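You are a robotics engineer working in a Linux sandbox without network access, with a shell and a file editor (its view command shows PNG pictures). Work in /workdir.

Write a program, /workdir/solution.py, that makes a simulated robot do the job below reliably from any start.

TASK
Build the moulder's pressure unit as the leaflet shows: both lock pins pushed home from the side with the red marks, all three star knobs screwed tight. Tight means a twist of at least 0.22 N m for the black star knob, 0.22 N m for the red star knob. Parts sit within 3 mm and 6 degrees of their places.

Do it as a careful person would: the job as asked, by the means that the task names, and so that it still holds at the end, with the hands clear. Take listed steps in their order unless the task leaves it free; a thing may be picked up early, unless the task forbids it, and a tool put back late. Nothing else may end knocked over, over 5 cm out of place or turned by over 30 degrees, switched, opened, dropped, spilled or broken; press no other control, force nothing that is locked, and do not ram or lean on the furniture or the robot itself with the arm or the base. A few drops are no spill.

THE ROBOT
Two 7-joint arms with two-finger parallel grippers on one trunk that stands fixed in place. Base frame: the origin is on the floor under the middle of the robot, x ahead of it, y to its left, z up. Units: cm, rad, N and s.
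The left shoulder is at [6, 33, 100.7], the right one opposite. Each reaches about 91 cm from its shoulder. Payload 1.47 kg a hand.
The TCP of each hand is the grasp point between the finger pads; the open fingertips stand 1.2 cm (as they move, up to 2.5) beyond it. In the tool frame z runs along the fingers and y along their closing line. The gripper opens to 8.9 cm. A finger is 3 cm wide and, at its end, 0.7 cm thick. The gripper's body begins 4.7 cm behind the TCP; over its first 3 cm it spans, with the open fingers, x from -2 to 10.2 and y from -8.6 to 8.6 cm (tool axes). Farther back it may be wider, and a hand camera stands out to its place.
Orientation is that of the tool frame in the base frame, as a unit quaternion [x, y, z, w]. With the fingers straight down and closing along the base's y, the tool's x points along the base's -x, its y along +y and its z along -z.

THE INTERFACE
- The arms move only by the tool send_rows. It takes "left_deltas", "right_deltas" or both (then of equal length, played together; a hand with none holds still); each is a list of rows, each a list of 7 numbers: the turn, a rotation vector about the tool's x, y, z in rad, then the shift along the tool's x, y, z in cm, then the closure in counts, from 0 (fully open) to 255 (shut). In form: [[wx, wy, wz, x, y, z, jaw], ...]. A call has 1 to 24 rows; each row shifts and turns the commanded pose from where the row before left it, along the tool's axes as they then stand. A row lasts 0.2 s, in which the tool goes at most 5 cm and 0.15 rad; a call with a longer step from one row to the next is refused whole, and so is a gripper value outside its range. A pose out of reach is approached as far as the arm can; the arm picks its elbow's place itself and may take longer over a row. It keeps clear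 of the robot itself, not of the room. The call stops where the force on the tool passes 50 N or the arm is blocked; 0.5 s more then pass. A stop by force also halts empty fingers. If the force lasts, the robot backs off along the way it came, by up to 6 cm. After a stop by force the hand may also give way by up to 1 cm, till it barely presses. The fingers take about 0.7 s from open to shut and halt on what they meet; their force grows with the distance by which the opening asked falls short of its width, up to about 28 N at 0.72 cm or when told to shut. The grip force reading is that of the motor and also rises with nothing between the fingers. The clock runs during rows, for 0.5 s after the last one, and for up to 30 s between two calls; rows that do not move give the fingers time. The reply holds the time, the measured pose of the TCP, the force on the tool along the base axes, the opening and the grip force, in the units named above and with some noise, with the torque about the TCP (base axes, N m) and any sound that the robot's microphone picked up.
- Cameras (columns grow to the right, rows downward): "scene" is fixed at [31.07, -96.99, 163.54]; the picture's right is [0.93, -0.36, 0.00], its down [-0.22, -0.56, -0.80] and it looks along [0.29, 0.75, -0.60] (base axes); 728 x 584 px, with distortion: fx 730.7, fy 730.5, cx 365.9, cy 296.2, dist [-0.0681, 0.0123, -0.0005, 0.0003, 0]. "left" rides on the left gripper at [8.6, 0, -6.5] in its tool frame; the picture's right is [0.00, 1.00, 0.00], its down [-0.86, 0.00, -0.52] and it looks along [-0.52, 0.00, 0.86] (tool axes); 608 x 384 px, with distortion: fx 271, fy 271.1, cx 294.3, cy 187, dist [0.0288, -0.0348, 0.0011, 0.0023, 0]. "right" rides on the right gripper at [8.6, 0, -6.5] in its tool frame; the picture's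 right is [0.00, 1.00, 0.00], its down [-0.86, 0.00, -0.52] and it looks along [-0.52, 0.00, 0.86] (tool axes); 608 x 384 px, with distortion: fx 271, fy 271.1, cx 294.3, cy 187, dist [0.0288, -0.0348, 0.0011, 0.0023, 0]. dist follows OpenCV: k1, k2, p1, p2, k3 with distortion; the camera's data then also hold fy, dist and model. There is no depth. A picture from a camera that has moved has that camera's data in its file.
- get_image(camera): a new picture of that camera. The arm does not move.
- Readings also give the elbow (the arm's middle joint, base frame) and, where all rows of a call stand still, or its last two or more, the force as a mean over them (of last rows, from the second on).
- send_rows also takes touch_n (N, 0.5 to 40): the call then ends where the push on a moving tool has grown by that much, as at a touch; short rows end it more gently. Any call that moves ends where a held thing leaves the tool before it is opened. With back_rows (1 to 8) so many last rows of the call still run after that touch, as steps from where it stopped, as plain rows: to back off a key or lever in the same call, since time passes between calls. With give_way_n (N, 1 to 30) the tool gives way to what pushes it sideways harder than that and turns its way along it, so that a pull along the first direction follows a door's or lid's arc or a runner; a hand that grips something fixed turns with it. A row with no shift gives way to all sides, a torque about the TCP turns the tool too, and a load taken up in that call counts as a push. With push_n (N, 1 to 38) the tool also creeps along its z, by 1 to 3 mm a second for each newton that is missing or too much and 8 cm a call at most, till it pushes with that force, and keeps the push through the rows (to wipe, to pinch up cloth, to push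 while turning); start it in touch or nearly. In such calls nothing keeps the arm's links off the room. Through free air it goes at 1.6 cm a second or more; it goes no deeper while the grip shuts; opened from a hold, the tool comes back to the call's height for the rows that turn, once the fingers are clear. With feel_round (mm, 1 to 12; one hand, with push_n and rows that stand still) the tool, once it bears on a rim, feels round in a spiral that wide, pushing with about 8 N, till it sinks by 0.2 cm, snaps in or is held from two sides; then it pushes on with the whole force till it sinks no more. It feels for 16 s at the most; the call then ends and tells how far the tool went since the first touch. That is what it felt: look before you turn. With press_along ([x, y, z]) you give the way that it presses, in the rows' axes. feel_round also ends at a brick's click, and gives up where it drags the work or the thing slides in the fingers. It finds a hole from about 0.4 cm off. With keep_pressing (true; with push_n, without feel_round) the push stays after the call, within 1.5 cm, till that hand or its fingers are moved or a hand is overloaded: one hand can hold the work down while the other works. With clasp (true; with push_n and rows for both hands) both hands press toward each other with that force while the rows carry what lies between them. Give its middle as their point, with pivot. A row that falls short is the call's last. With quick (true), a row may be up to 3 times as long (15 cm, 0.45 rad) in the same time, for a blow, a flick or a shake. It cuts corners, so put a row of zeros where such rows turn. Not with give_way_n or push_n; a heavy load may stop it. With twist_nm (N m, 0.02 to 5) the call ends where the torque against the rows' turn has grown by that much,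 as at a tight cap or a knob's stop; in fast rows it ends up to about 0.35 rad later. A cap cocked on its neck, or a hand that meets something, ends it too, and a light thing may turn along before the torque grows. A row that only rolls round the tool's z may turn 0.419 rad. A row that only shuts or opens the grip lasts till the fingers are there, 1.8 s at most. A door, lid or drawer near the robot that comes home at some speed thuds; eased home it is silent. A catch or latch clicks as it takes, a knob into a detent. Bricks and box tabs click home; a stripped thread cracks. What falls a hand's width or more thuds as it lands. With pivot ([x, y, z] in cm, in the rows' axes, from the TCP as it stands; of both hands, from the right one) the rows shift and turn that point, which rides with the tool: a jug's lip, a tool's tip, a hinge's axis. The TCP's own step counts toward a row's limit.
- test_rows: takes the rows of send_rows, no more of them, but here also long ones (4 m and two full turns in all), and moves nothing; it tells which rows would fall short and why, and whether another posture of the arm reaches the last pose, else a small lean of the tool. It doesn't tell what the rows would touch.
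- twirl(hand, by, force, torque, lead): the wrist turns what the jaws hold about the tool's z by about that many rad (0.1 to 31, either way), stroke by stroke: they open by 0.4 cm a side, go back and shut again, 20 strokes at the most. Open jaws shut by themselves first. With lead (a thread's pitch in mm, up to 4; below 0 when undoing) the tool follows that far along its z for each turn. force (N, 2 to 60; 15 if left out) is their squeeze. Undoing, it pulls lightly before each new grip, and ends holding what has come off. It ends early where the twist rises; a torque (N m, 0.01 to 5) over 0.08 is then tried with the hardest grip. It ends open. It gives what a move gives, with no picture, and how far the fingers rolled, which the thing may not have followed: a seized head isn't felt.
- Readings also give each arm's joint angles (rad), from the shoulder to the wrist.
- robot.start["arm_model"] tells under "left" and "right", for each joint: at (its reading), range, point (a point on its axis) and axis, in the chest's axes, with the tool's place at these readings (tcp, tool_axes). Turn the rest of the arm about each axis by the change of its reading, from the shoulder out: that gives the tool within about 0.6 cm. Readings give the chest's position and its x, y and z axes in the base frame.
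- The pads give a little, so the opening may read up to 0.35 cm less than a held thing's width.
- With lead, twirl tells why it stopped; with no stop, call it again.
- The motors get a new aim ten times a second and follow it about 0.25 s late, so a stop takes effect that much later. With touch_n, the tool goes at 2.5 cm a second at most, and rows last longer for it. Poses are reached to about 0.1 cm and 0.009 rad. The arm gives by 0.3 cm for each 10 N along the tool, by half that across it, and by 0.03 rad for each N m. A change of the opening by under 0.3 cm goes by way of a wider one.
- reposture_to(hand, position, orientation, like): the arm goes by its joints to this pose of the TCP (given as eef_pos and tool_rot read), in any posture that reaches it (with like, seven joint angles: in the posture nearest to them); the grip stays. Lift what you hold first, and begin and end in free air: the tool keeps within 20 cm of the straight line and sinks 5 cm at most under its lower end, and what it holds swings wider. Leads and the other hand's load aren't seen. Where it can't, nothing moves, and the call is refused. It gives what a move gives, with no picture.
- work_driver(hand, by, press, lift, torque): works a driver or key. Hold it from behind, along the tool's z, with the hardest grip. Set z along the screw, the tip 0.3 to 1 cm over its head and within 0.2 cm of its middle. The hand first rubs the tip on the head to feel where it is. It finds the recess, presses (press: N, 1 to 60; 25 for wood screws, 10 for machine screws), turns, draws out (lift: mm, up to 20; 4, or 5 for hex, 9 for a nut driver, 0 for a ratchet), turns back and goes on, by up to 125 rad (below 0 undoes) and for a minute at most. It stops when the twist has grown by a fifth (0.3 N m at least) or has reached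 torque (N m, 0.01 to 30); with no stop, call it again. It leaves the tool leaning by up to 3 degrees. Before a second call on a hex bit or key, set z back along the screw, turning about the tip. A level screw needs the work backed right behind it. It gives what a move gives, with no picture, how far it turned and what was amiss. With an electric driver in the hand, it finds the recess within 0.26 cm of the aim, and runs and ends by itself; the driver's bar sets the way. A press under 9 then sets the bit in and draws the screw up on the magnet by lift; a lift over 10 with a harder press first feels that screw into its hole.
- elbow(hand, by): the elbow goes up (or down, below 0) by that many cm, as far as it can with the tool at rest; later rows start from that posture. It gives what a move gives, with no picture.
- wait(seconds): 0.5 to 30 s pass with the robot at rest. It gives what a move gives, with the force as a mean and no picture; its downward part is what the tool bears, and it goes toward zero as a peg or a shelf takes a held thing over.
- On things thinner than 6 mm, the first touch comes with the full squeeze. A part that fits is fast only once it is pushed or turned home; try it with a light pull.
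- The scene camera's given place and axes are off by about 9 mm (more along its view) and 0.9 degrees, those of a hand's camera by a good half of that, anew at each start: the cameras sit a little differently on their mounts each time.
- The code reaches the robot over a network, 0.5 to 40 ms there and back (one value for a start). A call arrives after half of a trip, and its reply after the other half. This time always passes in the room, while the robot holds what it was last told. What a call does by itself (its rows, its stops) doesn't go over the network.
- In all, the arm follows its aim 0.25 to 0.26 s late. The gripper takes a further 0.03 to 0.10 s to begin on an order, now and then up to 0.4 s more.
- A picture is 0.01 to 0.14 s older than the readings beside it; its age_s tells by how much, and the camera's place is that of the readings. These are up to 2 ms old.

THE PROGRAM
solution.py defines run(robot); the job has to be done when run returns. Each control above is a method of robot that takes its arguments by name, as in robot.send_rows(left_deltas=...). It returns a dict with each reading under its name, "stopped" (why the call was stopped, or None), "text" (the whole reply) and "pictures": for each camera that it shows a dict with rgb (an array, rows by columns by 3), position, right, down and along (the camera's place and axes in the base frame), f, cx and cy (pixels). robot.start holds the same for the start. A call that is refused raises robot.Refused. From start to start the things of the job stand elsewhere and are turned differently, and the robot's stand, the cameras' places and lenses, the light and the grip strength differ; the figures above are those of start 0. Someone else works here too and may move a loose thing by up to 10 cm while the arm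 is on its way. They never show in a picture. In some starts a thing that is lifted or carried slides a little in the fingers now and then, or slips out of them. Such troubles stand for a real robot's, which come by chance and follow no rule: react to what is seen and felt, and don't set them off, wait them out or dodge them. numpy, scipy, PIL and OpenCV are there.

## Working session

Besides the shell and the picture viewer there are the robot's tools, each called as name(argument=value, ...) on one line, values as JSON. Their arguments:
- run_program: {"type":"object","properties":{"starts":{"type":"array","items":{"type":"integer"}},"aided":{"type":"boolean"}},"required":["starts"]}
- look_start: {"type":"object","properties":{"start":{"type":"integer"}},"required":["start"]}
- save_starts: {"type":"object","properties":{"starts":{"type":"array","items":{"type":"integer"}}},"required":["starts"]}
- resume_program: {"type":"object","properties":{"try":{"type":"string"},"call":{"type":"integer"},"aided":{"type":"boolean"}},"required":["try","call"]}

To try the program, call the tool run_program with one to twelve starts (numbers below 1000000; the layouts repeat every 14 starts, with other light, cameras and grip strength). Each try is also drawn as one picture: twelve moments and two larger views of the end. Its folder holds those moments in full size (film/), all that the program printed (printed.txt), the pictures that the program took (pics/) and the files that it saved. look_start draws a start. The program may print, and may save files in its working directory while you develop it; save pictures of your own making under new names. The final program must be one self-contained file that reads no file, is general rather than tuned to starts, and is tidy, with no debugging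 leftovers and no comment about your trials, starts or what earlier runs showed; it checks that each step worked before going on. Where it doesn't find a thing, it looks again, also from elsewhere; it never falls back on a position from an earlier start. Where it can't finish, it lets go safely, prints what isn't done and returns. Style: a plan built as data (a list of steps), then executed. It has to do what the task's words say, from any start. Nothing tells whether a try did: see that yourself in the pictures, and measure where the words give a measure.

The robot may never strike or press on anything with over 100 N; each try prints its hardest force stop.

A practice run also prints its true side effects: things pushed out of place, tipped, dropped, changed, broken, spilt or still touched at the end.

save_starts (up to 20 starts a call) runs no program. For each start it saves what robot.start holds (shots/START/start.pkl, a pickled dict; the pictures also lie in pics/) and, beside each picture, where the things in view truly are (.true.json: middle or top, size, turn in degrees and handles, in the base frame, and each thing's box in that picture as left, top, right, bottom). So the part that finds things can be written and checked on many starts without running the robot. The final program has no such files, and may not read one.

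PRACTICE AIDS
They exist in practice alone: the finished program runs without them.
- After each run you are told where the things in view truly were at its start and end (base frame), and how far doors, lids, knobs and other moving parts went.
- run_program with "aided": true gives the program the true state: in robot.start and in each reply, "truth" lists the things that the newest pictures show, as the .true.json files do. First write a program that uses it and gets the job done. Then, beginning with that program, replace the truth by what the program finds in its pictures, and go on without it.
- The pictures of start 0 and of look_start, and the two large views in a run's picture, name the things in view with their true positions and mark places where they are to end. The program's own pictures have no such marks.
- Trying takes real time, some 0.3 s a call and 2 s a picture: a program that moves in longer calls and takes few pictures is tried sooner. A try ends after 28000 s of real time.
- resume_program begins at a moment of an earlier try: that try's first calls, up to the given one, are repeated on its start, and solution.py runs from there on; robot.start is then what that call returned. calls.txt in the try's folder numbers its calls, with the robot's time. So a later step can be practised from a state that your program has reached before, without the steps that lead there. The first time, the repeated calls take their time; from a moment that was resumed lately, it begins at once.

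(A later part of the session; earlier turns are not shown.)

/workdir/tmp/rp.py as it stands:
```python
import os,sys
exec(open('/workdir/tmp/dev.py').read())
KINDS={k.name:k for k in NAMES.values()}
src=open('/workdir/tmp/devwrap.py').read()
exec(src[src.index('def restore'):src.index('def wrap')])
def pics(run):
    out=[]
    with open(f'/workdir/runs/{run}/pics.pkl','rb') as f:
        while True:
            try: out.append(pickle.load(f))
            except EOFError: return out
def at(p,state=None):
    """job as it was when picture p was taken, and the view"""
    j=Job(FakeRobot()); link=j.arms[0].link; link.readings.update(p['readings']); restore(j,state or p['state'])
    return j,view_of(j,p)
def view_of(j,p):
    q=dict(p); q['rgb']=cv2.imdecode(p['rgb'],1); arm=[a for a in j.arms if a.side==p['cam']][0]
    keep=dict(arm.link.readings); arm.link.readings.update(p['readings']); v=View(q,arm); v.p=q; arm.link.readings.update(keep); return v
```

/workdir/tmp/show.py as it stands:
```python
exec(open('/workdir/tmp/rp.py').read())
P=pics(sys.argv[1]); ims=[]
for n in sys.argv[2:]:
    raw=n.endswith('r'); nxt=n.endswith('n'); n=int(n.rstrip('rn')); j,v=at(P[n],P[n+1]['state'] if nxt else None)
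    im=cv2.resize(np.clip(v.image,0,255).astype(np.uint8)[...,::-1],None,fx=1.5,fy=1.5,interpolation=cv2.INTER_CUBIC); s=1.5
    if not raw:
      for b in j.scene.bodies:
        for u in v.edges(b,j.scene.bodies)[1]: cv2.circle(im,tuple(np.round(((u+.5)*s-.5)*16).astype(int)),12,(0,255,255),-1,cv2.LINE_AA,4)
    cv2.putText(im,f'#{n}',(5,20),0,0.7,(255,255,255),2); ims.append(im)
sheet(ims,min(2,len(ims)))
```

View /workdir/tmp/a.png

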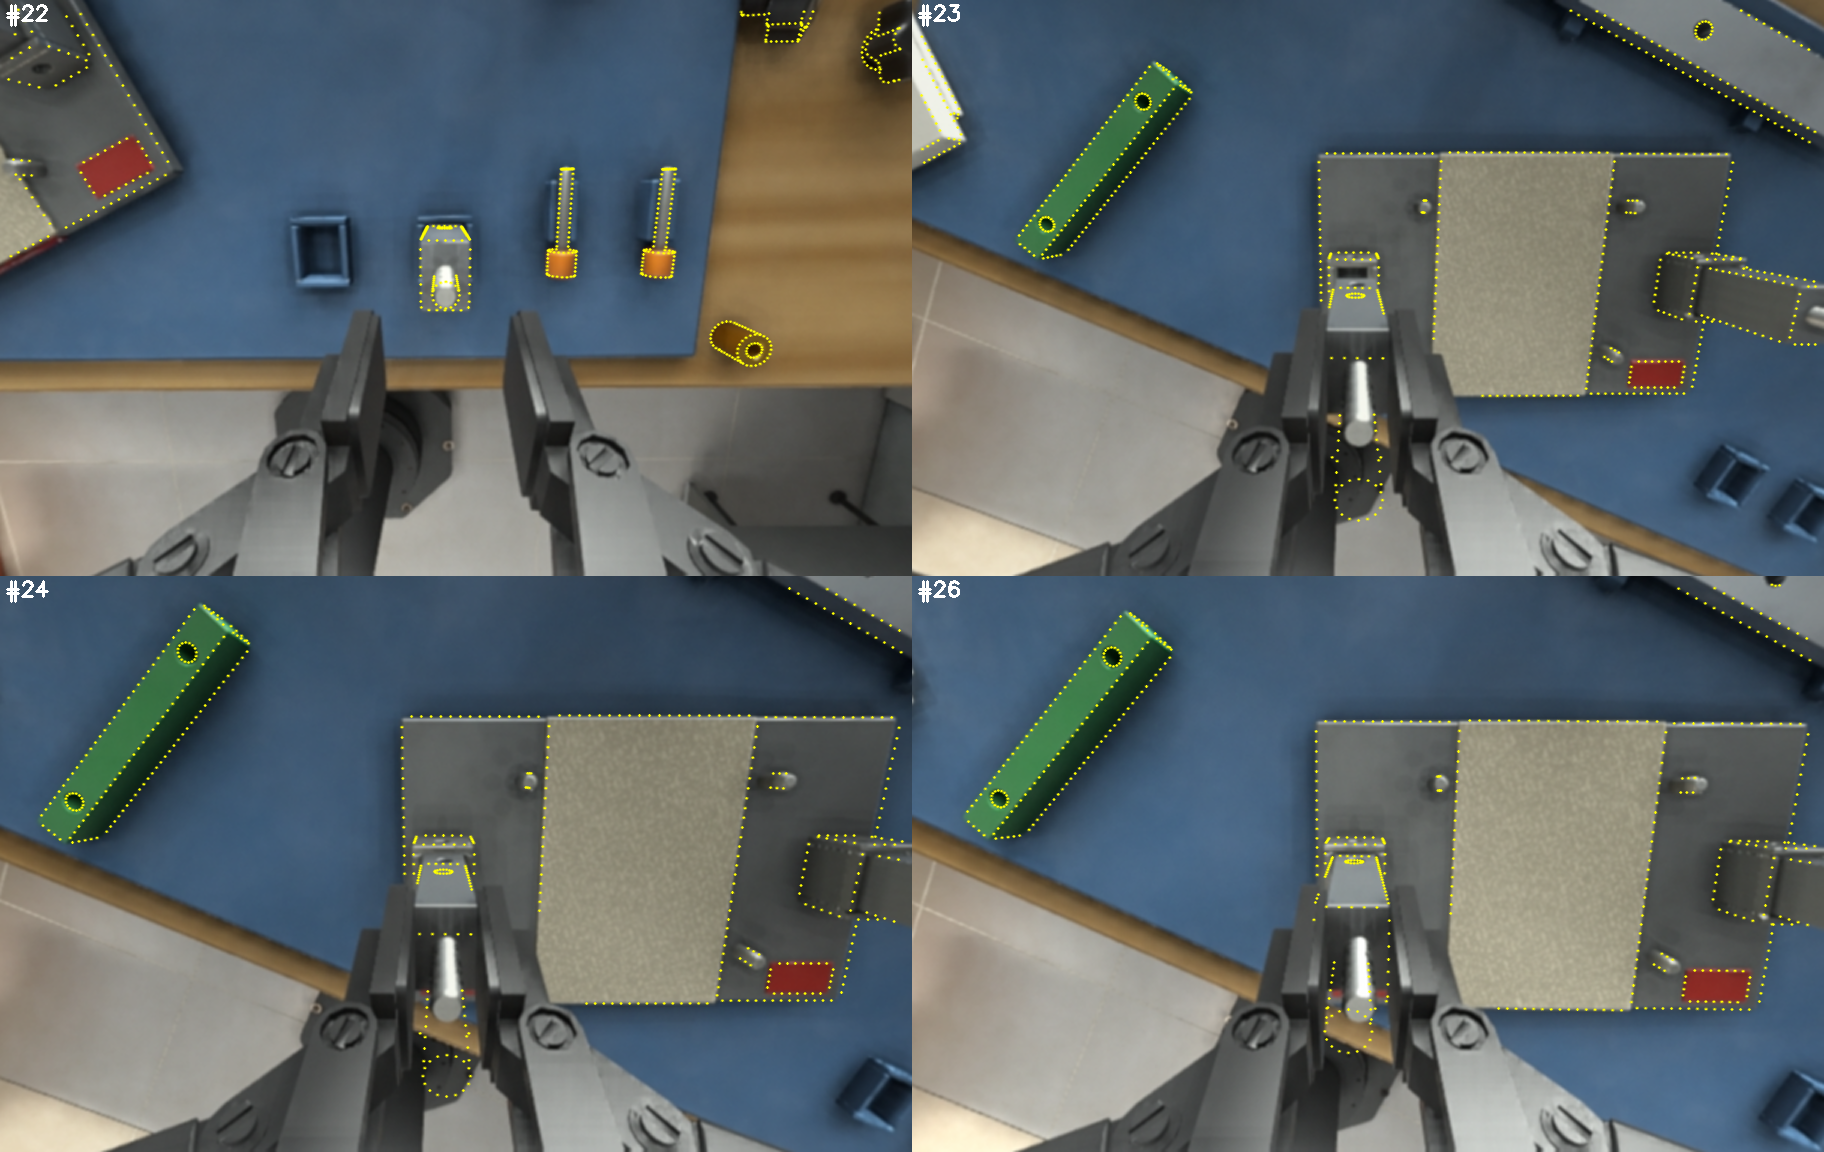

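```bash
cd /workdir && cat src/e_vision.py
```

```text
# ---------------------------------------------------------------- seeing

CAMERA = frame((8.6, 0, -6.46), (-0.516, 0, 0.8565), (-1, 0, 0))

# Bounds of log(red / green), log(blue / green) and log(brightness), with the board scaled to BOARD_RGB.
BOARD_RGB = np.array([73.0, 100.0, 135.0])
COLOURS = {
    "blue": [(-0.36, -0.23), (0.24, 0.34), (4.0, 5.0)],
    "beige": [(-0.01, 0.06), (-0.11, -0.06), (5.0, 5.4)],
    "grey": [(-0.08, 0.0), (0.01, 0.08), (4.4, 4.95)],
    "white": [(-0.05, 0.03), (-0.03, 0.03), (5.2, 6.0)],
    "silver": [(-0.13, -0.01), (0.03, 0.16), (4.75, 5.5)],
    "slate": [(-0.2, 0.03), (-0.03, 0.2), (3.9, 5.5)],
    "steel": [(-0.08, 0.06), (-0.08, 0.07), (4.2, 6.0)],
    "black": [(-0.12, 0.08), (-0.06, 0.14), (2.0, 4.45)],
    "green": [(-1.5, -0.35), (-0.8, -0.15), (3.0, 5.2)],
    "red": [(0.5, 2.0), (-0.25, 0.2), (3.4, 5.1)],
    "orange": [(0.38, 0.7), (-1.6, -0.42), (3.9, 5.1)],
    "brass": [(-0.15, 0.38), (-2.0, -0.47), (3.0, 5.4)],
}


class Body:
    """A thing with a pose, in the room or on the body or hand that carries it."""

    def __init__(self, kind, local, parent=None):
        self.kind, self.local, self.parent = kind, local, parent

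    def pose_in(self, view=None):
        return self.local if self.parent is None else self.parent.pose_in(view) @ self.local

    def rides_on(self, other):
        return self is other or isinstance(self.parent, Body) and self.parent.rides_on(other)

    def attach(self, parent):
        place = self.pose_in()
        self.parent, self.local = parent, place if parent is None else inverse(parent.pose_in()) @ place

    def slack(self, degrees, cm, about=None):
        """How far the pose may be off: turns about and shifts along the axes of a frame (else the room's)."""
        place = self.pose_in()
        T = inverse(place) @ (pose(place[:3, 3]) if about is None else about)
        R = T[:3, :3]
        return np.block([[R, np.zeros((3, 3))], [skew(T[:3, 3]) @ R, R]]) * np.r_[np.radians(degrees), cm]


def joined(*slacks):
    return np.linalg.cholesky(sum(slack @ slack.T for slack in slacks) + 1e-12 * np.eye(6))


def passing(shape, T, eye, ways):
    """The rays from eye that come near a shape at pose T."""
    offset = apply(T, shape.middle) - eye
    return np.flatnonzero(offset @ offset - (ways @ offset) ** 2 < (shape.radius + 0.2) ** 2)


class View:
    """A picture from a hand's camera, with the lens's distortion taken out."""

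    def __init__(self, picture, arm):
        self.arm = arm
        axes = Rotation.from_matrix(np.column_stack([picture["right"], picture["down"], picture["along"]])).as_matrix()
        self.tool = pose(arm.tool[:3, 3], axes @ CAMERA[:3, :3].T)
        self.focal = np.array([picture["f"], picture.get("fy", picture["f"])])
        self.centre = np.array([picture["cx"], picture["cy"]])
        self.size = np.array(picture["rgb"].shape[1::-1])
        matrix = np.vstack([np.column_stack([np.diag(self.focal), self.centre]), Z])
        maps = cv2.initUndistortRectifyMap(matrix, np.array(picture.get("dist", np.zeros(5)), float), None, matrix,
                                           tuple(map(int, self.size)), cv2.CV_32FC1)
        smooth = cv2.GaussianBlur(picture["rgb"].astype(np.float32), (0, 0), 0.6)
        self.image = np.maximum(cv2.remap(smooth, *maps, cv2.INTER_LANCZOS4, borderMode=cv2.BORDER_REPLICATE), 0)
        self.images = [self.image]
        self.fingers = finger_shape(arm.opening)
        self.maps = {}
        coarse = self.image[::4, ::4].reshape(-1, 3)
        bluish = coarse[(coarse[:, 2] > 1.3 * coarse[:, 0]) & (coarse[:, 2] > 1.12 * coarse[:, 1]) & (coarse[:, 2] > 60)]
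        if len(bluish) > 0.08 * len(coarse):
            arm.board_colours.append(np.median(bluish, axis=0))

    @property
    def camera(self):
        return self.arm.camera.pose_in(self)

    def against(self, other):
        """This view with only those edges that the other shows at the same pixels: the edges of what is in the hand."""
        view = copy.copy(self)
        view.images = [self.image, other.image]
        return view

    def project(self, points, border=0):
        """Pixels and depths of points (n, 3) in the room, and which of them lie in the picture."""
        back = inverse(self.camera)
        seen = back[:3, :3] @ points.T + back[:3, 3:]
        column, row = pixels = seen[:2] / np.maximum(seen[2], 0.1) * self.focal[:, None] + self.centre[:, None]
        inside = (np.minimum(column, row) >= border) & (column <= self.size[0] - 1 - border) & (row <= self.size[1] - 1 - border)
        return pixels.T, seen[2], inside & (seen[2] > 2)

    def likeness(self, colour):
        """For each pixel, from 0 to 1: how well it has the colour."""
        if not self.maps:
            gain = BOARD_RGB / np.median(self.arm.board_colours or [BOARD_RGB], axis=0)
            red, green, blue = cv2.split(np.log(self.image * gain.astype(np.float32) + 8))
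            self.maps[None] = red - green, blue - green, (red + green + blue) / 3
        if colour not in self.maps:
            self.maps[colour] = np.exp(-sum(((np.clip(value, *bounds) - value) / soft) ** 2 for value, bounds, soft
                                            in zip(self.maps[None], COLOURS[colour], (0.04, 0.04, 0.15))))
        return self.maps[colour]

    def meet(self, targets, bodies, own=None):
        """Where the ray to each target (1) first meets the fingers or the bodies, or infinity."""
        eye = self.camera[:3, 3]
        first, ways = np.full(len(targets), np.inf), unit(targets - eye)
        things = [(self.fingers, self.tool, 0.1)] + [(b.kind.shape, b.pose_in(self), -0.03 if b is own else 0.06) for b in bodies]
        for shape, T, grow in things:
            near = passing(shape, T, eye, ways)
            if len(near):
                back = inverse(T)
                first[near] = np.minimum(first[near], shape.entry(apply(back, eye), apply(back, targets[near]), grow).min(0))
        return first

    def depths(self, bodies):
        """For every fourth pixel: the depth of the fingers or the bodies."""
        grid = np.stack(np.meshgrid(*[np.arange(1.5, n + 1.5, 4) for n in self.size]), -1)
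        flat = (grid.reshape(-1, 2) - self.centre) / self.focal
        return self.meet(apply(self.camera, np.column_stack([flat, np.ones(len(flat))])), bodies).reshape(grid.shape[:2])

    def edges(self, body, bodies):
        """The body's edges that show: points in the room, pixels, normals in the picture, trust, and the
        change of each edge's place (pixels along its normal) with a shift of its point."""
        T, camera = body.pose_in(self), self.camera
        points, ways, trust = body.kind.shape.edges_from(apply(inverse(T), camera[:3, 3]))
        points, ways = apply(T, points), ways @ T[:3, :3].T
        pixels, depth, keep = self.project(points, 5)
        keep[keep] = self.meet(points[keep], {body, *bodies}, body) > 1
        pixels, depth = pixels[keep], depth[keep]
        flow = (camera[:3, :2] * self.focal - camera[:3, 2:3] * (pixels - self.centre)[:, None]) / depth[:, None, None]
        normals = unit(np.einsum("ni,nij->nj", ways[keep], flow))[:, ::-1] * [-1, 1]
        return points[keep], pixels, normals, trust[keep], np.einsum("nij,nj->ni", flow, normals)

    def stray_edges(self, bodies):
        """For each pixel: its edge's strength times the cosine and sine of twice its normal's angle; weakened where
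        the bodies have an edge."""
        dx, dy = (cv2.Sobel(self.image, cv2.CV_32F, *order, scale=1 / 8) for order in ((1, 0), (0, 1)))
        field = np.dstack([(dx * dx - dy * dy).sum(2), 2 * (dx * dy).sum(2)])
        size, weight = np.sqrt(np.linalg.norm(field, axis=2)), np.ones(field.shape[:2], np.float32)
        for body in bodies:
            _, pixels, normals, _, _ = self.edges(body, bodies)
            strokes = pixels[:, None] + 6 * body.kind.shape.spacing * normals[:, None, ::-1] * [[1, -1], [-1, 1]]
            cv2.polylines(weight, np.rint(strokes).astype(np.int32), False, 0.1, 4)
        return field * (weight / (size * (size + 12) + 1e-6))[..., None]

    def contrast(self, pixels, normals, reach):
        """The strength of edges across each normal, every half pixel out to reach on both sides."""
        steps = np.arange(-reach - 1, reach + 1.1, 0.5)
        line = pixels[:, None] + steps[:, None] * normals[:, None]
        along = (normals[:, ::-1] * [1, -1])[:, None]
        colours = np.array([[cv2.remap(image, (line + k * along).astype(np.float32), None, cv2.INTER_CUBIC, borderMode=cv2.BORDER_REPLICATE)
                             for k in (-1, 0, 1)] for image in self.images]).mean(1)
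        return np.linalg.norm(colours[:, :, 2:] - colours[:, :, :-2], axis=-1).min(0)


def nearest_edges(contrast, reach):
    """Offset (pixels) and strength of the likeliest edge in each row of contrast."""
    steps = np.arange(-reach, reach + 0.1, 0.5)
    before, here, after = contrast[:, :-2], contrast[:, 1:-1], contrast[:, 2:]
    merit = (here >= after) * (here > before) * np.sqrt(here) * np.exp(-(steps / reach) ** 2)
    pick = np.arange(len(merit)), merit.argmax(1)
    offsets = steps[pick[1]] + 0.25 * (before[pick] - after[pick]) / np.minimum(before[pick] - 2 * here[pick] + after[pick], -1e-6)
    found = merit.max(1) > 0
    return np.where(found, offsets, reach), here[pick] * found


def best_jump(J, trust, contrast, reach, state):
    """The step, tried at random, that brings the most edges onto contrast."""
    merit = ndimage.gaussian_filter1d(contrast / (contrast + 20), 1.0, axis=1)
    merit -= merit.mean(1, keepdims=True)
    merit[:, [0, -1]] = 0
    spread = np.linalg.cholesky(np.linalg.inv(np.eye(len(state)) + 8 * J.T @ J / (len(J) * reach ** 2)))
    random, best = np.random.default_rng(0), np.zeros(len(state))
    for size in (1.0, 0.7, 0.4, 0.2):
        trials = best + size * random.normal(size=(300, len(state))) @ spread.T
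        trials[0] = best
        columns = np.clip(np.rint(2 * (trials @ J.T + reach) + 1).astype(int), 0, merit.shape[1] - 1)
        best = trials[np.argmax(merit[np.arange(len(J)), columns] @ trust - 0.5 * ((trials + state) ** 2).sum(1))]
    return best


def fit(views, seen, slacks, bodies=(), jumps=(), reaches=(3, 2, 1.5, 1.5)):
    """Move the bodies (or cameras) in slacks till the edges of the seen bodies lie on those in the views."""
    expected, state = [body.local for body in slacks], np.zeros(6 * len(slacks))
    for stage, reach in enumerate((*jumps, *reaches)):
        rows, trusts, contrasts = [], [], []
        for view, body in itertools.product(views, seen):
            points, pixels, normals, trust, gradient = view.edges(body, bodies)
            if len(points) < 5:
                continue
            J = np.zeros((len(points), len(state)))
            for k, (free, slack) in enumerate(slacks.items()):
                sign = body.rides_on(free) - (free is view.arm.camera)
                if sign:
                    T = free.pose_in(view)
                    local = gradient @ T[:3, :3]
                    J[:, 6 * k:6 * k + 6] = sign * np.hstack([np.cross(apply(inverse(T), points), local), local]) @ slack
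            rows.append(J)
            trusts.append(trust)
            contrasts.append(view.contrast(pixels, normals, reach))
        if not rows:
            return
        J, trust, contrast = np.vstack(rows), np.concatenate(trusts), np.vstack(contrasts)
        if stage < len(jumps):
            state += best_jump(J, trust, contrast, reach, state)
        else:
            offsets, strength = nearest_edges(contrast, reach)
            weights = trust ** 2 * np.clip((strength - 3) / 15, 0, 1) / (1 + (offsets / (0.6 * reach)) ** 2) ** 2
            state += np.linalg.solve(J.T @ (J * weights[:, None]) + np.eye(len(state)), J.T @ (weights * offsets) - state)
        for k, (free, slack) in enumerate(slacks.items()):
            free.local = expected[k] @ nudge(slack @ state[6 * k:6 * k + 6])


def edge_support(views, seen, bodies):
    """The share of the seen bodies' edges that the views confirm, and how many edges they show."""
    confirmed = shown = 0.0
    for view, body in itertools.product(views, seen):
        _, pixels, normals, trust, _ = view.edges(body, bodies)
        if len(trust) >= 5:
            offsets, strength = nearest_edges(view.contrast(pixels, normals, 2), 2)
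            confirmed += trust ** 2 @ (np.clip(strength / 12, 0, 1) * np.exp(-offsets ** 2))
            shown += trust @ trust
    return confirmed / max(shown, 8), shown


def spread_out(points, count):
    """So many of the points, each as far as can be from those before it."""
    picked, apart = [], np.linalg.norm(points - points.mean(0), axis=1)
    for _ in range(count):
        picked.append(points[apart.argmax()])
        distance = np.linalg.norm(points - picked[-1], axis=1)
        apart = distance if len(picked) == 1 else np.minimum(apart, distance)
    return np.array(picked)


class Template:
    """What a shape shows from each of many sides: points inside it with their colours, and points on its edges."""

    def __init__(self, shape):
        random, count = np.random.default_rng(0), np.arange(120)
        heights = 1 - (count + 0.5) / 60
        self.sides = np.array([np.sqrt(1 - z ** 2) * heading(137.5 * k) + z * Z for k, z in zip(count, heights)])
        self.colours = list(dict.fromkeys(filter(None, shape.colours)))
        paints = np.array([self.colours.index(colour) if colour else -1 for colour in shape.colours])
        solids = random.choice(len(paints), 400, p=unit(np.sqrt(shape.halves.prod(1))) ** 2 / 2 + 0.5 / len(paints))
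        cores = shape.centres[solids] + np.maximum(shape.halves[solids] - 0.2, 0.05) * random.uniform(-1, 1, (400, 3))
        cores = cores[shape.distance(cores) < -np.minimum(0.15, 0.5 * shape.halves[solids].min(1))]
        rows = []
        for side in self.sides:
            eye = shape.middle + 30 * side
            paint = paints[shape.entry(eye, cores).argmin(0)]
            odds = (paint >= 0) / np.sqrt(np.bincount(paint + 1)[paint + 1])
            inner = random.choice(len(cores), 24, p=odds / odds.sum())
            points, ways, trust = shape.edges_from(eye)
            odds = np.cumsum(trust ** 2 * ~shape.hides(eye, points, -0.03))
            rim = np.searchsorted(odds, (np.arange(32) + 0.5) / 32 * odds[-1])
            rows.append((cores[inner], paint[inner], points[rim], points[rim] + 0.2 * ways[rim]))
        self.inner, self.paint, self.rim, self.beside = map(np.array, zip(*rows))


@functools.cache
def template_of(kind):
    return Template(kind.shape)


class Sights:
    """Views, with what the known bodies hide and explain in them."""

    def __init__(self, views, bodies):
        self.views, self.bodies = views, bodies
        self.depths = {view: view.depths(bodies) for view in views}
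        self.stray_edges = functools.cache(lambda view: view.stray_edges(bodies))

    def find(self, view, points):
        """Rows, columns and pixels of points (..., 3) in a view, and which of them show."""
        pixels, depth, shown = view.project(points.reshape(-1, 3))
        column, row = ((pixels.T + 0.5) * shown).astype(int)
        shown &= depth < np.minimum(self.depths[view][row // 4, column // 4] + 0.1, 45)
        return [values.reshape(points.shape[:-1] + values.shape[1:]) for values in (row, column, pixels, shown)]

    def mean(self, points, picture):
        """For each point: the mean of picture(view) over the views in which it shows."""
        total, count = np.zeros((2, len(points)))
        for view in self.views:
            row, column, _, shown = self.find(view, points)
            total += shown * picture(view)[row, column]
            count += shown
        return total / np.maximum(count, 1)

    def sides(self, kind, poses):
        """For each view: the poses that it has in sight, and from which side it sees each."""
        middles = poses[:, :3] @ np.r_[kind.shape.middle, 1]
        for view in self.views:
            near = np.flatnonzero(view.project(middles, -8 * kind.shape.radius)[2])
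            towards = np.einsum("nij,ni->nj", poses[near, :3, :3], view.camera[:3, 3] - middles[near])
            yield view, near, (towards @ template_of(kind).sides.T).argmax(1)

    def colours(self, kind, poses, most=24, least=12):
        """How well the colours agree with a thing at each of the poses, up to 1; judged by so many of its points."""
        template, (total, count) = template_of(kind), np.zeros((2, len(poses)))
        for view, near, side in self.sides(kind, poses):
            row, column, _, shown = self.find(view, apply_each(poses[near], template.inner[side, :most]))
            likeness = np.array([view.likeness(colour) for colour in template.colours])
            total[near] += (shown * likeness[template.paint[side, :most], row, column]).sum(1)
            count[near] += shown.sum(1)
        return total / np.maximum(count, least)

    def edges(self, kind, poses, blur):
        """How well the edges that nothing known explains, blurred so much, agree with a thing at each of the poses."""
        template, (total, count) = template_of(kind), np.zeros((2, len(poses)))
        for view, near, side in self.sides(kind, poses):
            row, column, pixels, shown = self.find(view, apply_each(poses[near], template.rim[side]))
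            dx, dy = np.moveaxis(view.project(apply_each(poses[near], template.beside[side]).reshape(-1, 3))[0].reshape(pixels.shape) - pixels, -1, 0)
            field = np.hypot(1, blur) * cv2.GaussianBlur(self.stray_edges(view), (0, 0), blur)[row, column]
            along = (field[..., 0] * (dy * dy - dx * dx) - field[..., 1] * 2 * dx * dy) / (dx * dx + dy * dy + 0.05)
            total[near] += (shown * along.clip(-0.1, 0.7)).sum(1)
            count[near] += shown.sum(1)
        return np.maximum(total, 0) / (count + 16)

    def clutter(self, view):
        """For each pixel: how many unexplained edges lie round it."""
        return cv2.GaussianBlur(np.linalg.norm(cv2.GaussianBlur(self.stray_edges(view), (0, 0), 1.5), axis=2), (0, 0), 7)
```

```bash
cd /workdir && grep -n "== 6" runs/019_start37/log.txt; sed -n '/== 6/,$p' runs/019_start37/log.txt | cut -c1-210; echo; grep -h "held" runs/01[6-9]_*/log.txt | awk '{print}' | grep -o "d\[[^]]*\]" | tr -d 'd[]' | awk '{d=sqrt($1*$1+$2*$2+$3*$3); if (d>0.25) print d}' | sort -n | tr '\n' ' '
```

```text
78:[195 327s] == 6 put on side guide 1 real 714
[195 327s] == 6 put on side guide 1 real 714
[195 327s]  pick side guide left 0.9 at [67.35 54.68 73.93] (20,-0 h-50) (20,0 h28)
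[202 340s]   search side guide #40 0.98 (array([67.31, 54.65, 73.91]), 'err[ 0.02  0.04 -0.1 ] t1/0 y0.0')
[205 345s]    shut 1.59 before [ 0.22  0.02 -0.  ] after [-0.02  0.32 -0.17  0.08 -0.01 -0.05] F [0.2 0.  0.7]
[205 345s]   picked 1.59
[208 350s]    swing 10 cm 1.1 s
[209 352s]    swing 10 cm 1.8 s
[210 353s]    swing 10 cm 1.1 s
[211 354s]    swing 10 cm 1.0 s
[212 355s]    swing 10 cm 1.2 s
[213 357s]    swing 9 cm 1.9 s
[219 367s]   unit #42 0.85 moved [ 0.04 -0.08 -0.02  0.04] err[0.06 0.02 0.  ] t0/0 y-0.0
[219 367s]   held #42 0.70 d[-0.02  0.   -0.03] r[-0.2 -0.1  0.2] err[-0.07 -0.02 -0.07] t0/0 y-0.3 open 1.59
[221 371s]    touch 4 short [ 0.01 -0.14  0.37] F [ 0.9 -0.2  0.8]
[221 371s]   press_in True off [ 0.01 -0.14 -0.03] F [ 0.9 -0.2  0.8] M [ 0.01  0.01 -0.01]
[225 375s]   unit #43 0.79 moved [-0.06 -0.   -0.   -0.01] err[ 0.06  0.02 -0.01] t0/0 y-0.1
[225 375s]   placed #43 0.75 d[0.1  0.07 0.05] r[-0.3  0.1  0.4] err[ 0.02 -0.02  0.03] t0/0 y0.3
[225 375s] == 7 put on side guide 2 real 788
[225 375s]  pick side guide left 1.0 at [54.08 32.19 75.07] (20,1 h-88) (20,0 h17)
[231 387s]   search side guide #44 0.98 (array([54.02, 32.21, 75.04]), 'err[-0.06  0.01  0.03] t1/0 y0.2')
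[231 387s]   search pressure plate #44 0.78 (array([68.83, 31.87, 74.98]), 'err[ 0.04 -0.01 -0.02] t0/0 y-0.1')
[234 394s]    shut 1.6 before [-0. -0. -0.] after [ 0.06  0.24  0.07  0.05  0.   -0.11] F [-0.3  0.3  0.1]
[234 394s]   picked 1.6
[237 400s]    swing 9 cm 1.6 s
[238 401s]    swing 10 cm 1.6 s
[239 403s]    swing 11 cm 1.6 s
[240 408s]    stop: stopped in row 12 (left hand): the held thing left the tool; the commanded pose is now the measured one
[240 408s]    SOUND  0.0, -0.0001], [0.0, 1.0, 0.0], [0.0001, 0.0, 1.0]] heard: thud stopped in row 12 (left hand): the held thing left the 
[240 408s]    touch 6 short [ 0.04 -0.16  7.91] F [-1.2 -0.8 -0.5]
[240 408s] !! put on side guide 2: the left hand met something on its way
[241 410s] !! The side guide has left the fingers.
[252 424s]   search side guide #47 0.83 (array([65.39, 12.82, 77.3 ]), 'err[-0.01  0.   -0.03] t92/90 y5.6')
[252 424s] !! put on side guide 2: there is no way to take the side guide
[253 434s] !! put on side guide 2: there is no way to take the side guide
[254 436s] !! put on side guide 2: there is no way to take the side guide
[255 438s] !! put on side guide 2: there is no way to take the side guide
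[255 438s] !! Not done put on side guide 2
[258 445s] end real 885

0.257682 0.259422 0.261534 0.262488 0.262679 0.270924 0.275862 0.276225 0.276586 0.278568 0.280535 0.286705 0.290861 0.303315 0.318277 0.332415 0.482597 0.531601 0.539722 0.583095 0.620967 0.661362 3.18354 
```

```bash
cd /workdir && export OMP_NUM_THREADS=1 OPENBLAS_NUM_THREADS=1 && python tmp/show.py 019_start37 45 46 47 47n && cat src/c_parts.py
```

```text
Traceback (most recent call last):
  File "/workdir/tmp/show.py", line 4, in <module>
    raw=n.endswith('r'); nxt=n.endswith('n'); n=int(n.rstrip('rn')); j,v=at(P[n],P[n+1]['state'] if nxt else None)
                                                                                 ~^^^^^
IndexError: list index out of range
```

View /workdir/tmp/a.png

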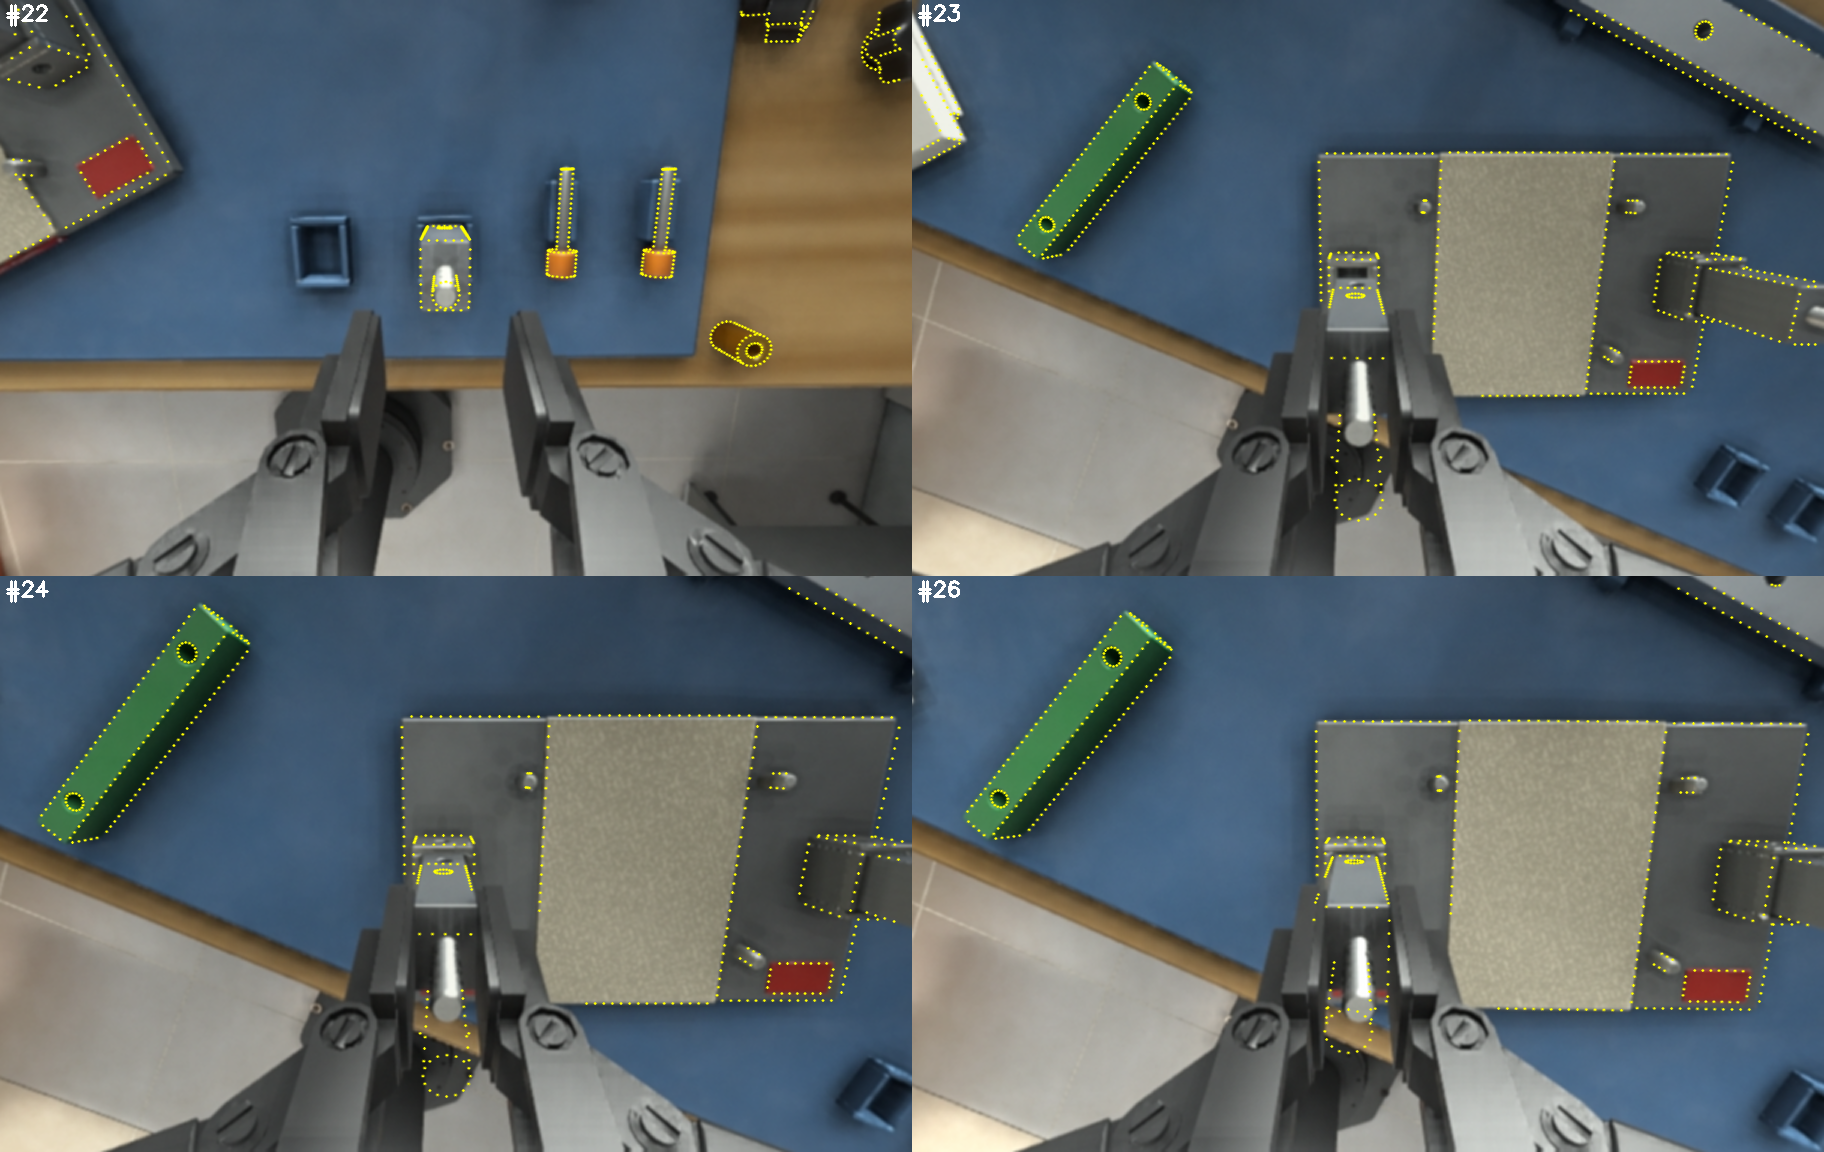

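```bash
cd /workdir && export OMP_NUM_THREADS=1 OPENBLAS_NUM_THREADS=1 && python tmp/show.py 019_start37 45 47 && cat src/c_parts.py
```

```text
# ---------------------------------------------------------------- the parts (cm, origin under their middle)

TABLE_TOP, BOARD_TOP = 74.0, 75.0
SEATED = 0.28
BED_TOP, SOCKET_TOP, SOCKET_FACE, SOCKET_X, PIN_HEIGHT = 1.3, 4.0, 1.75, 10.0, 2.65
DOWEL_X, DOWEL_Y, DOWEL_TOP = 5.95, 4.5, 2.8
SHOULDER, UPRIGHT_TOP = 7.5, 10.5
PLATE_HEIGHT, BOSS_TOP, PLATE_TOP = 2.9, 3.55, 8.4
PIN_HEAD, PIN_LENGTH = 1.23, 5.4
SLEEVE_LENGTH, BAR_THICKNESS, WASHER_THICKNESS = 2.28, 1.0, 0.5
KNOB_HUB, KNOB_TOP, KNOB_LEAD_IN, KNOB_THREAD, PITCH = 1.35, 2.6, 0.75, 0.75, 0.125
UPRIGHT_STANDS, PIN_CRADLES, WASHER_PEGS = ((19, -10), (25.5, -10)), ((31.5, -8), (36.5, -8)), ((20, 11), (26.5, 11))


def board_shape():
    s = Shape(1.5).paint("blue").box((80, 33), -1, 0, trust=(0, 0, 1))
    for (x, y), side in itertools.product(UPRIGHT_STANDS, (-1, 1)):
        s.solid((0.45, 3.8), 0, 1.0, (x + 1.28 * side, y)).solid((3.0, 0.45), 0, 1.0, (x, y + 1.68 * side))
    for spot in PIN_CRADLES:
        s.solid((1.3, 3.0), 0, 1.05, spot)
    for spot in WASHER_PEGS:
        s.solid((1.6, 1.6), 0, 0.7, spot, True).solid((0.6, 0.6), 0, 1.3, spot, True)
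    for x in (-6.0, 6.0):
        s.solid((0.8, 4.0), 0, 1.0, (x, 12))
    return s


def pad_shape():
    return Shape(0.5).paint("beige").box((9.97, 15.05), 0, 1.48, trust=(0, 0, 1.5))


def bed_shape():
    s = pad_shape().paint("grey").solid((24, 14.97), 0, BED_TOP)
    for side in (-1, 1):
        corners = [(5 * side, -7.485), (12 * side, -7.485), (12 * side, 7.485), (5 * side, 7.485)]
        for a, b in zip(corners, corners[1:]):
            s.line((*a, BED_TOP), (*b, BED_TOP), 0.4)
        s.paint("red").box((3.42, 1.79), 1.0, 1.34, (9.52 * side, -6.14), (0, 0, 1.5))
        s.paint(None).box((2.69, 2 * SOCKET_FACE), BED_TOP, SOCKET_TOP, (SOCKET_X * side, 0), (0.3, 0.5, 0.5))
        for y in (-DOWEL_Y, DOWEL_Y):
            s.cylinder(0.68, BED_TOP, DOWEL_TOP, (DOWEL_X * side, y), (0, 0.5, 0))
    return s


def upright_shape():
    s = Shape().paint("slate").box((1.8, 2.6), 0, SHOULDER, trust=(0.3, 1, 1))
    hole, across = Shape().ring(0.66, -1.3).ring(0.66, 1.3), shift(z=PIN_HEIGHT - BED_TOP) @ turn(X, 90)
    s.edge(apply(across, hole.edge_points), hole.edge_ways @ across[:3, :3].T, 0.8)
    return s.paint("steel").cylinder(0.8, SHOULDER, UPRIGHT_TOP, trust=(0, 0.7, 0.3))


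def pin_shape():
    s = Shape(0.25).paint("orange").cylinder(1.4, 0, PIN_HEAD, trust=(1, 1, 1))
    return s.paint("steel").cylinder(0.56, PIN_HEAD, PIN_LENGTH - 0.1, trust=(0, 0.7, 0.3))


def guide_shape():
    s = Shape().paint("green").box((1.6, 13), 0, 2.18)
    for y, z in itertools.product((-DOWEL_Y, DOWEL_Y), (0, 2.18)):
        s.ring(0.82, z, (0, y))
    return s


def plate_shape():
    s = Shape().paint("white").box((13.6, 11), 0.66, 1.75, trust=(1, 1, 1)).box((10.3, 11), 0, 0.66, trust=(0.5, 0.5, 0))
    s.paint(None).cylinder(4.5, 1.7, 1.84, trust=(0, 0, 1)).cylinder(2.37, 1.75, BOSS_TOP, trust=(0, 0.7, 0.5))
    return s.cylinder(0.75, BOSS_TOP, PLATE_TOP, trust=(0, 0.7, 0.3))


def sleeve_shape():
    s = Shape(0.25).paint("brass").cylinder(1.8, 0, SLEEVE_LENGTH, trust=(0.8, 1, 0.8))
    return s.ring(0.84, 0, trust=0.5).ring(0.84, SLEEVE_LENGTH, trust=0.5)


def bar_shape():
    s = Shape(0.5).paint("silver").box((24, 3.23), 0, BAR_THICKNESS)
    for x, z in itertools.product((-SOCKET_X, 0, SOCKET_X), (0, BAR_THICKNESS)):
        s.ring(0.88, z, (x, 0), 1.3)
    return s


def washer_shape():
    return Shape(0.25).paint("white").cylinder(2.6, 0, WASHER_THICKNESS).ring(0.87, 0).ring(0.87, WASHER_THICKNESS)


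def knob_shape(colour):
    s = Shape(0.25).paint(colour).solid((3.4, 3.4), KNOB_HUB, KNOB_TOP, is_round=True)
    for lobe in range(7):
        s.cylinder(0.9, KNOB_HUB, KNOB_TOP, 1.69 * heading(lobe * 360 / 7)[:2], (0, 0.5, 0))
    s.ring(4.3, KNOB_TOP, lobes=7, depth=0.42).ring(4.3, KNOB_HUB, trust=0.6, lobes=7, depth=0.42)
    s.cylinder(2.0, 0, KNOB_HUB, trust=(0.7, 0.7, 0)).ring(1.3, 0, trust=1.5)
    return s.paint("steel").cylinder(1.6, KNOB_TOP - 0.1, 2.75, trust=(0, 0, 1.5))


@dataclass(eq=False)
class Kind:
    """A kind of thing.

    rests: the ways it can lie, the handiest first, as (tilt, lift above the ground, yaws till it looks alike).
    alike: the turns after which it serves the same. holders: its poses in the board's holders.
    spins, slides: turns about its axis and shifts to try when its edges are matched.
    leans: how it may be set down on an edge.
    """
    name: str
    shape: Shape
    count: int
    rests: list
    alike: np.ndarray
    holders: tuple = ()
    spins: tuple = (0,)
    slides: tuple = ()
    leans: tuple = (0,)

    def __post_init__(self):
        self.colour = self.shape.colours[0]
        self.skin = self.shape.skin(0.6 if self.shape.radius < 20 else 4.0)
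        self.round = len(self.alike) > 4

    def nearest_like(self, T, other):
        """Of the poses that serve as well as T, the one nearest to the other."""
        poses = T @ self.alike
        best = poses[np.einsum("nij,ij->n", poses[:, :3, :3], other[:3, :3]).argmax()]
        return frame(best[:3, 3], best[:3, 2], other[:3, 1]) if self.round else best

    def misfit(self, T, other):
        """How far apart (cm, degrees) two poses of it are in effect."""
        middle = pose(self.shape.middle * Z)
        return gap(self.nearest_like(T, other) @ middle, other @ middle)

    def righted(self, poses):
        """The poses, the right way up if the thing is the same on both sides."""
        over = (poses[:, 2, 2] < 0) & (len(self.shape.centres) == 1)
        return np.where(over[:, None, None], poses @ shift(z=self.shape.high[2]) @ OVER, poses)

    def lying(self, rest):
        """Its pose at rest on the ground, over the origin."""
        tilt, lift, _ = rest
        return moved(tilt, -apply(tilt, self.shape.centres[0]) * [1, 1, 0] + (lift - apply(tilt, self.skin)[:, 2].min()) * Z)


def turns(count):
    return np.array([turn(Z, 360 * k / count) for k in range(count)])


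FLAT, OVER = np.eye(4), turn(Y, 180)
KNOB_RESTS = [(FLAT, 0, 1), (turn(Y, 51), 0.15, 360), (turn(Y, 90), 0, 360), (OVER, 0, 1)]
BOARD = Kind("board", board_shape(), 1, [(FLAT, 0, 180)], turns(1))
PAD = Kind("pad", pad_shape(), 1, [(FLAT, 0, 180)], turns(2))
BED = Kind("bed", bed_shape(), 1, [(FLAT, 0, 360)], turns(1))
UPRIGHT = Kind("upright", upright_shape(), 2, [(FLAT, 0, 180), (turn(Y, 90), 0, 360), (turn(X, 90), 0, 360)], turns(2),
               tuple(shift(*spot) for spot in UPRIGHT_STANDS))
PIN = Kind("lock pin", pin_shape(), 2, [(turn(Y, 96), 0, 360), (FLAT, 0, 1)], turns(24),
           tuple(shift(x, y - 3.27, 1.3) @ turn(X, -90) for x, y in PIN_CRADLES))
GUIDE = Kind("side guide", guide_shape(), 2, [(FLAT, 0, 180), (turn(Y, 90), 0, 180)], turns(2),
             slides=tuple(np.outer(np.arange(-4, 4.1, 0.8), Y)))
PLATE = Kind("pressure plate", plate_shape(), 1, [(FLAT, 0, 180)], turns(2))
SLEEVE = Kind("gap sleeve", sleeve_shape(), 1, [(FLAT, 0, 1), (turn(Y, 90), 0, 180)],
              np.vstack([turns(24), turns(24) @ shift(z=SLEEVE_LENGTH) @ OVER]))
BAR = Kind("bridge bar", bar_shape(), 1, [(FLAT, 0, 180)], turns(2), (shift(0, 12, 1.0),),
           slides=tuple(np.outer(np.arange(-8, 8.1, 0.8), X)), leans=(0, 14, -14))
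WASHER = Kind("washer", washer_shape(), 2, [(FLAT, 0, 1)], turns(24), tuple(shift(*spot, 0.7) for spot in WASHER_PEGS))
BLACK_KNOB = Kind("black star knob", knob_shape("black"), 2, KNOB_RESTS, turns(24), spins=(0, 17, 34))
RED_KNOB = Kind("red star knob", knob_shape("red"), 1, KNOB_RESTS, turns(24), spins=(0, 17, 34))
PARTS = (PLATE, BAR, GUIDE, UPRIGHT, PIN, RED_KNOB, BLACK_KNOB, WASHER, SLEEVE)


@dataclass(eq=False)
class Seat:
    """A place for a kind of part on a host. It goes in by depth along a way, and is let go so far short of home,
    leaning so many degrees about its x."""
    kind: Kind
    host: Kind
    home: np.ndarray
    depth: float
    short: float = 0.0
    way: np.ndarray = field(default_factory=lambda: -Z)
    lean: float = 0.0

    @property
    def let_go(self):
        rise = self.kind.shape.high[1] * abs(np.sin(np.radians(self.lean)))
        return moved(self.home @ turn(X, self.lean), -(self.short + rise) * self.way)

    @property
    def stays(self):
        """How far out the part stays when it is let go: it drops home unless the way is level."""
        return 0.0 if self.way[2] else self.short

    def drawn_out(self, out):
        return moved(self.home, -out * self.way)

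    def standing_out(self, T):
        """How far a part at pose T on the host stands out of the seat; None if it is not in line with it."""
        out = (self.home - self.kind.nearest_like(T, self.home))[:3, 3] @ self.way
        distance, angle = self.kind.misfit(T, self.drawn_out(out))
        return out if distance < SEATED and angle < max(5, 15 / self.kind.shape.radius) else None
```

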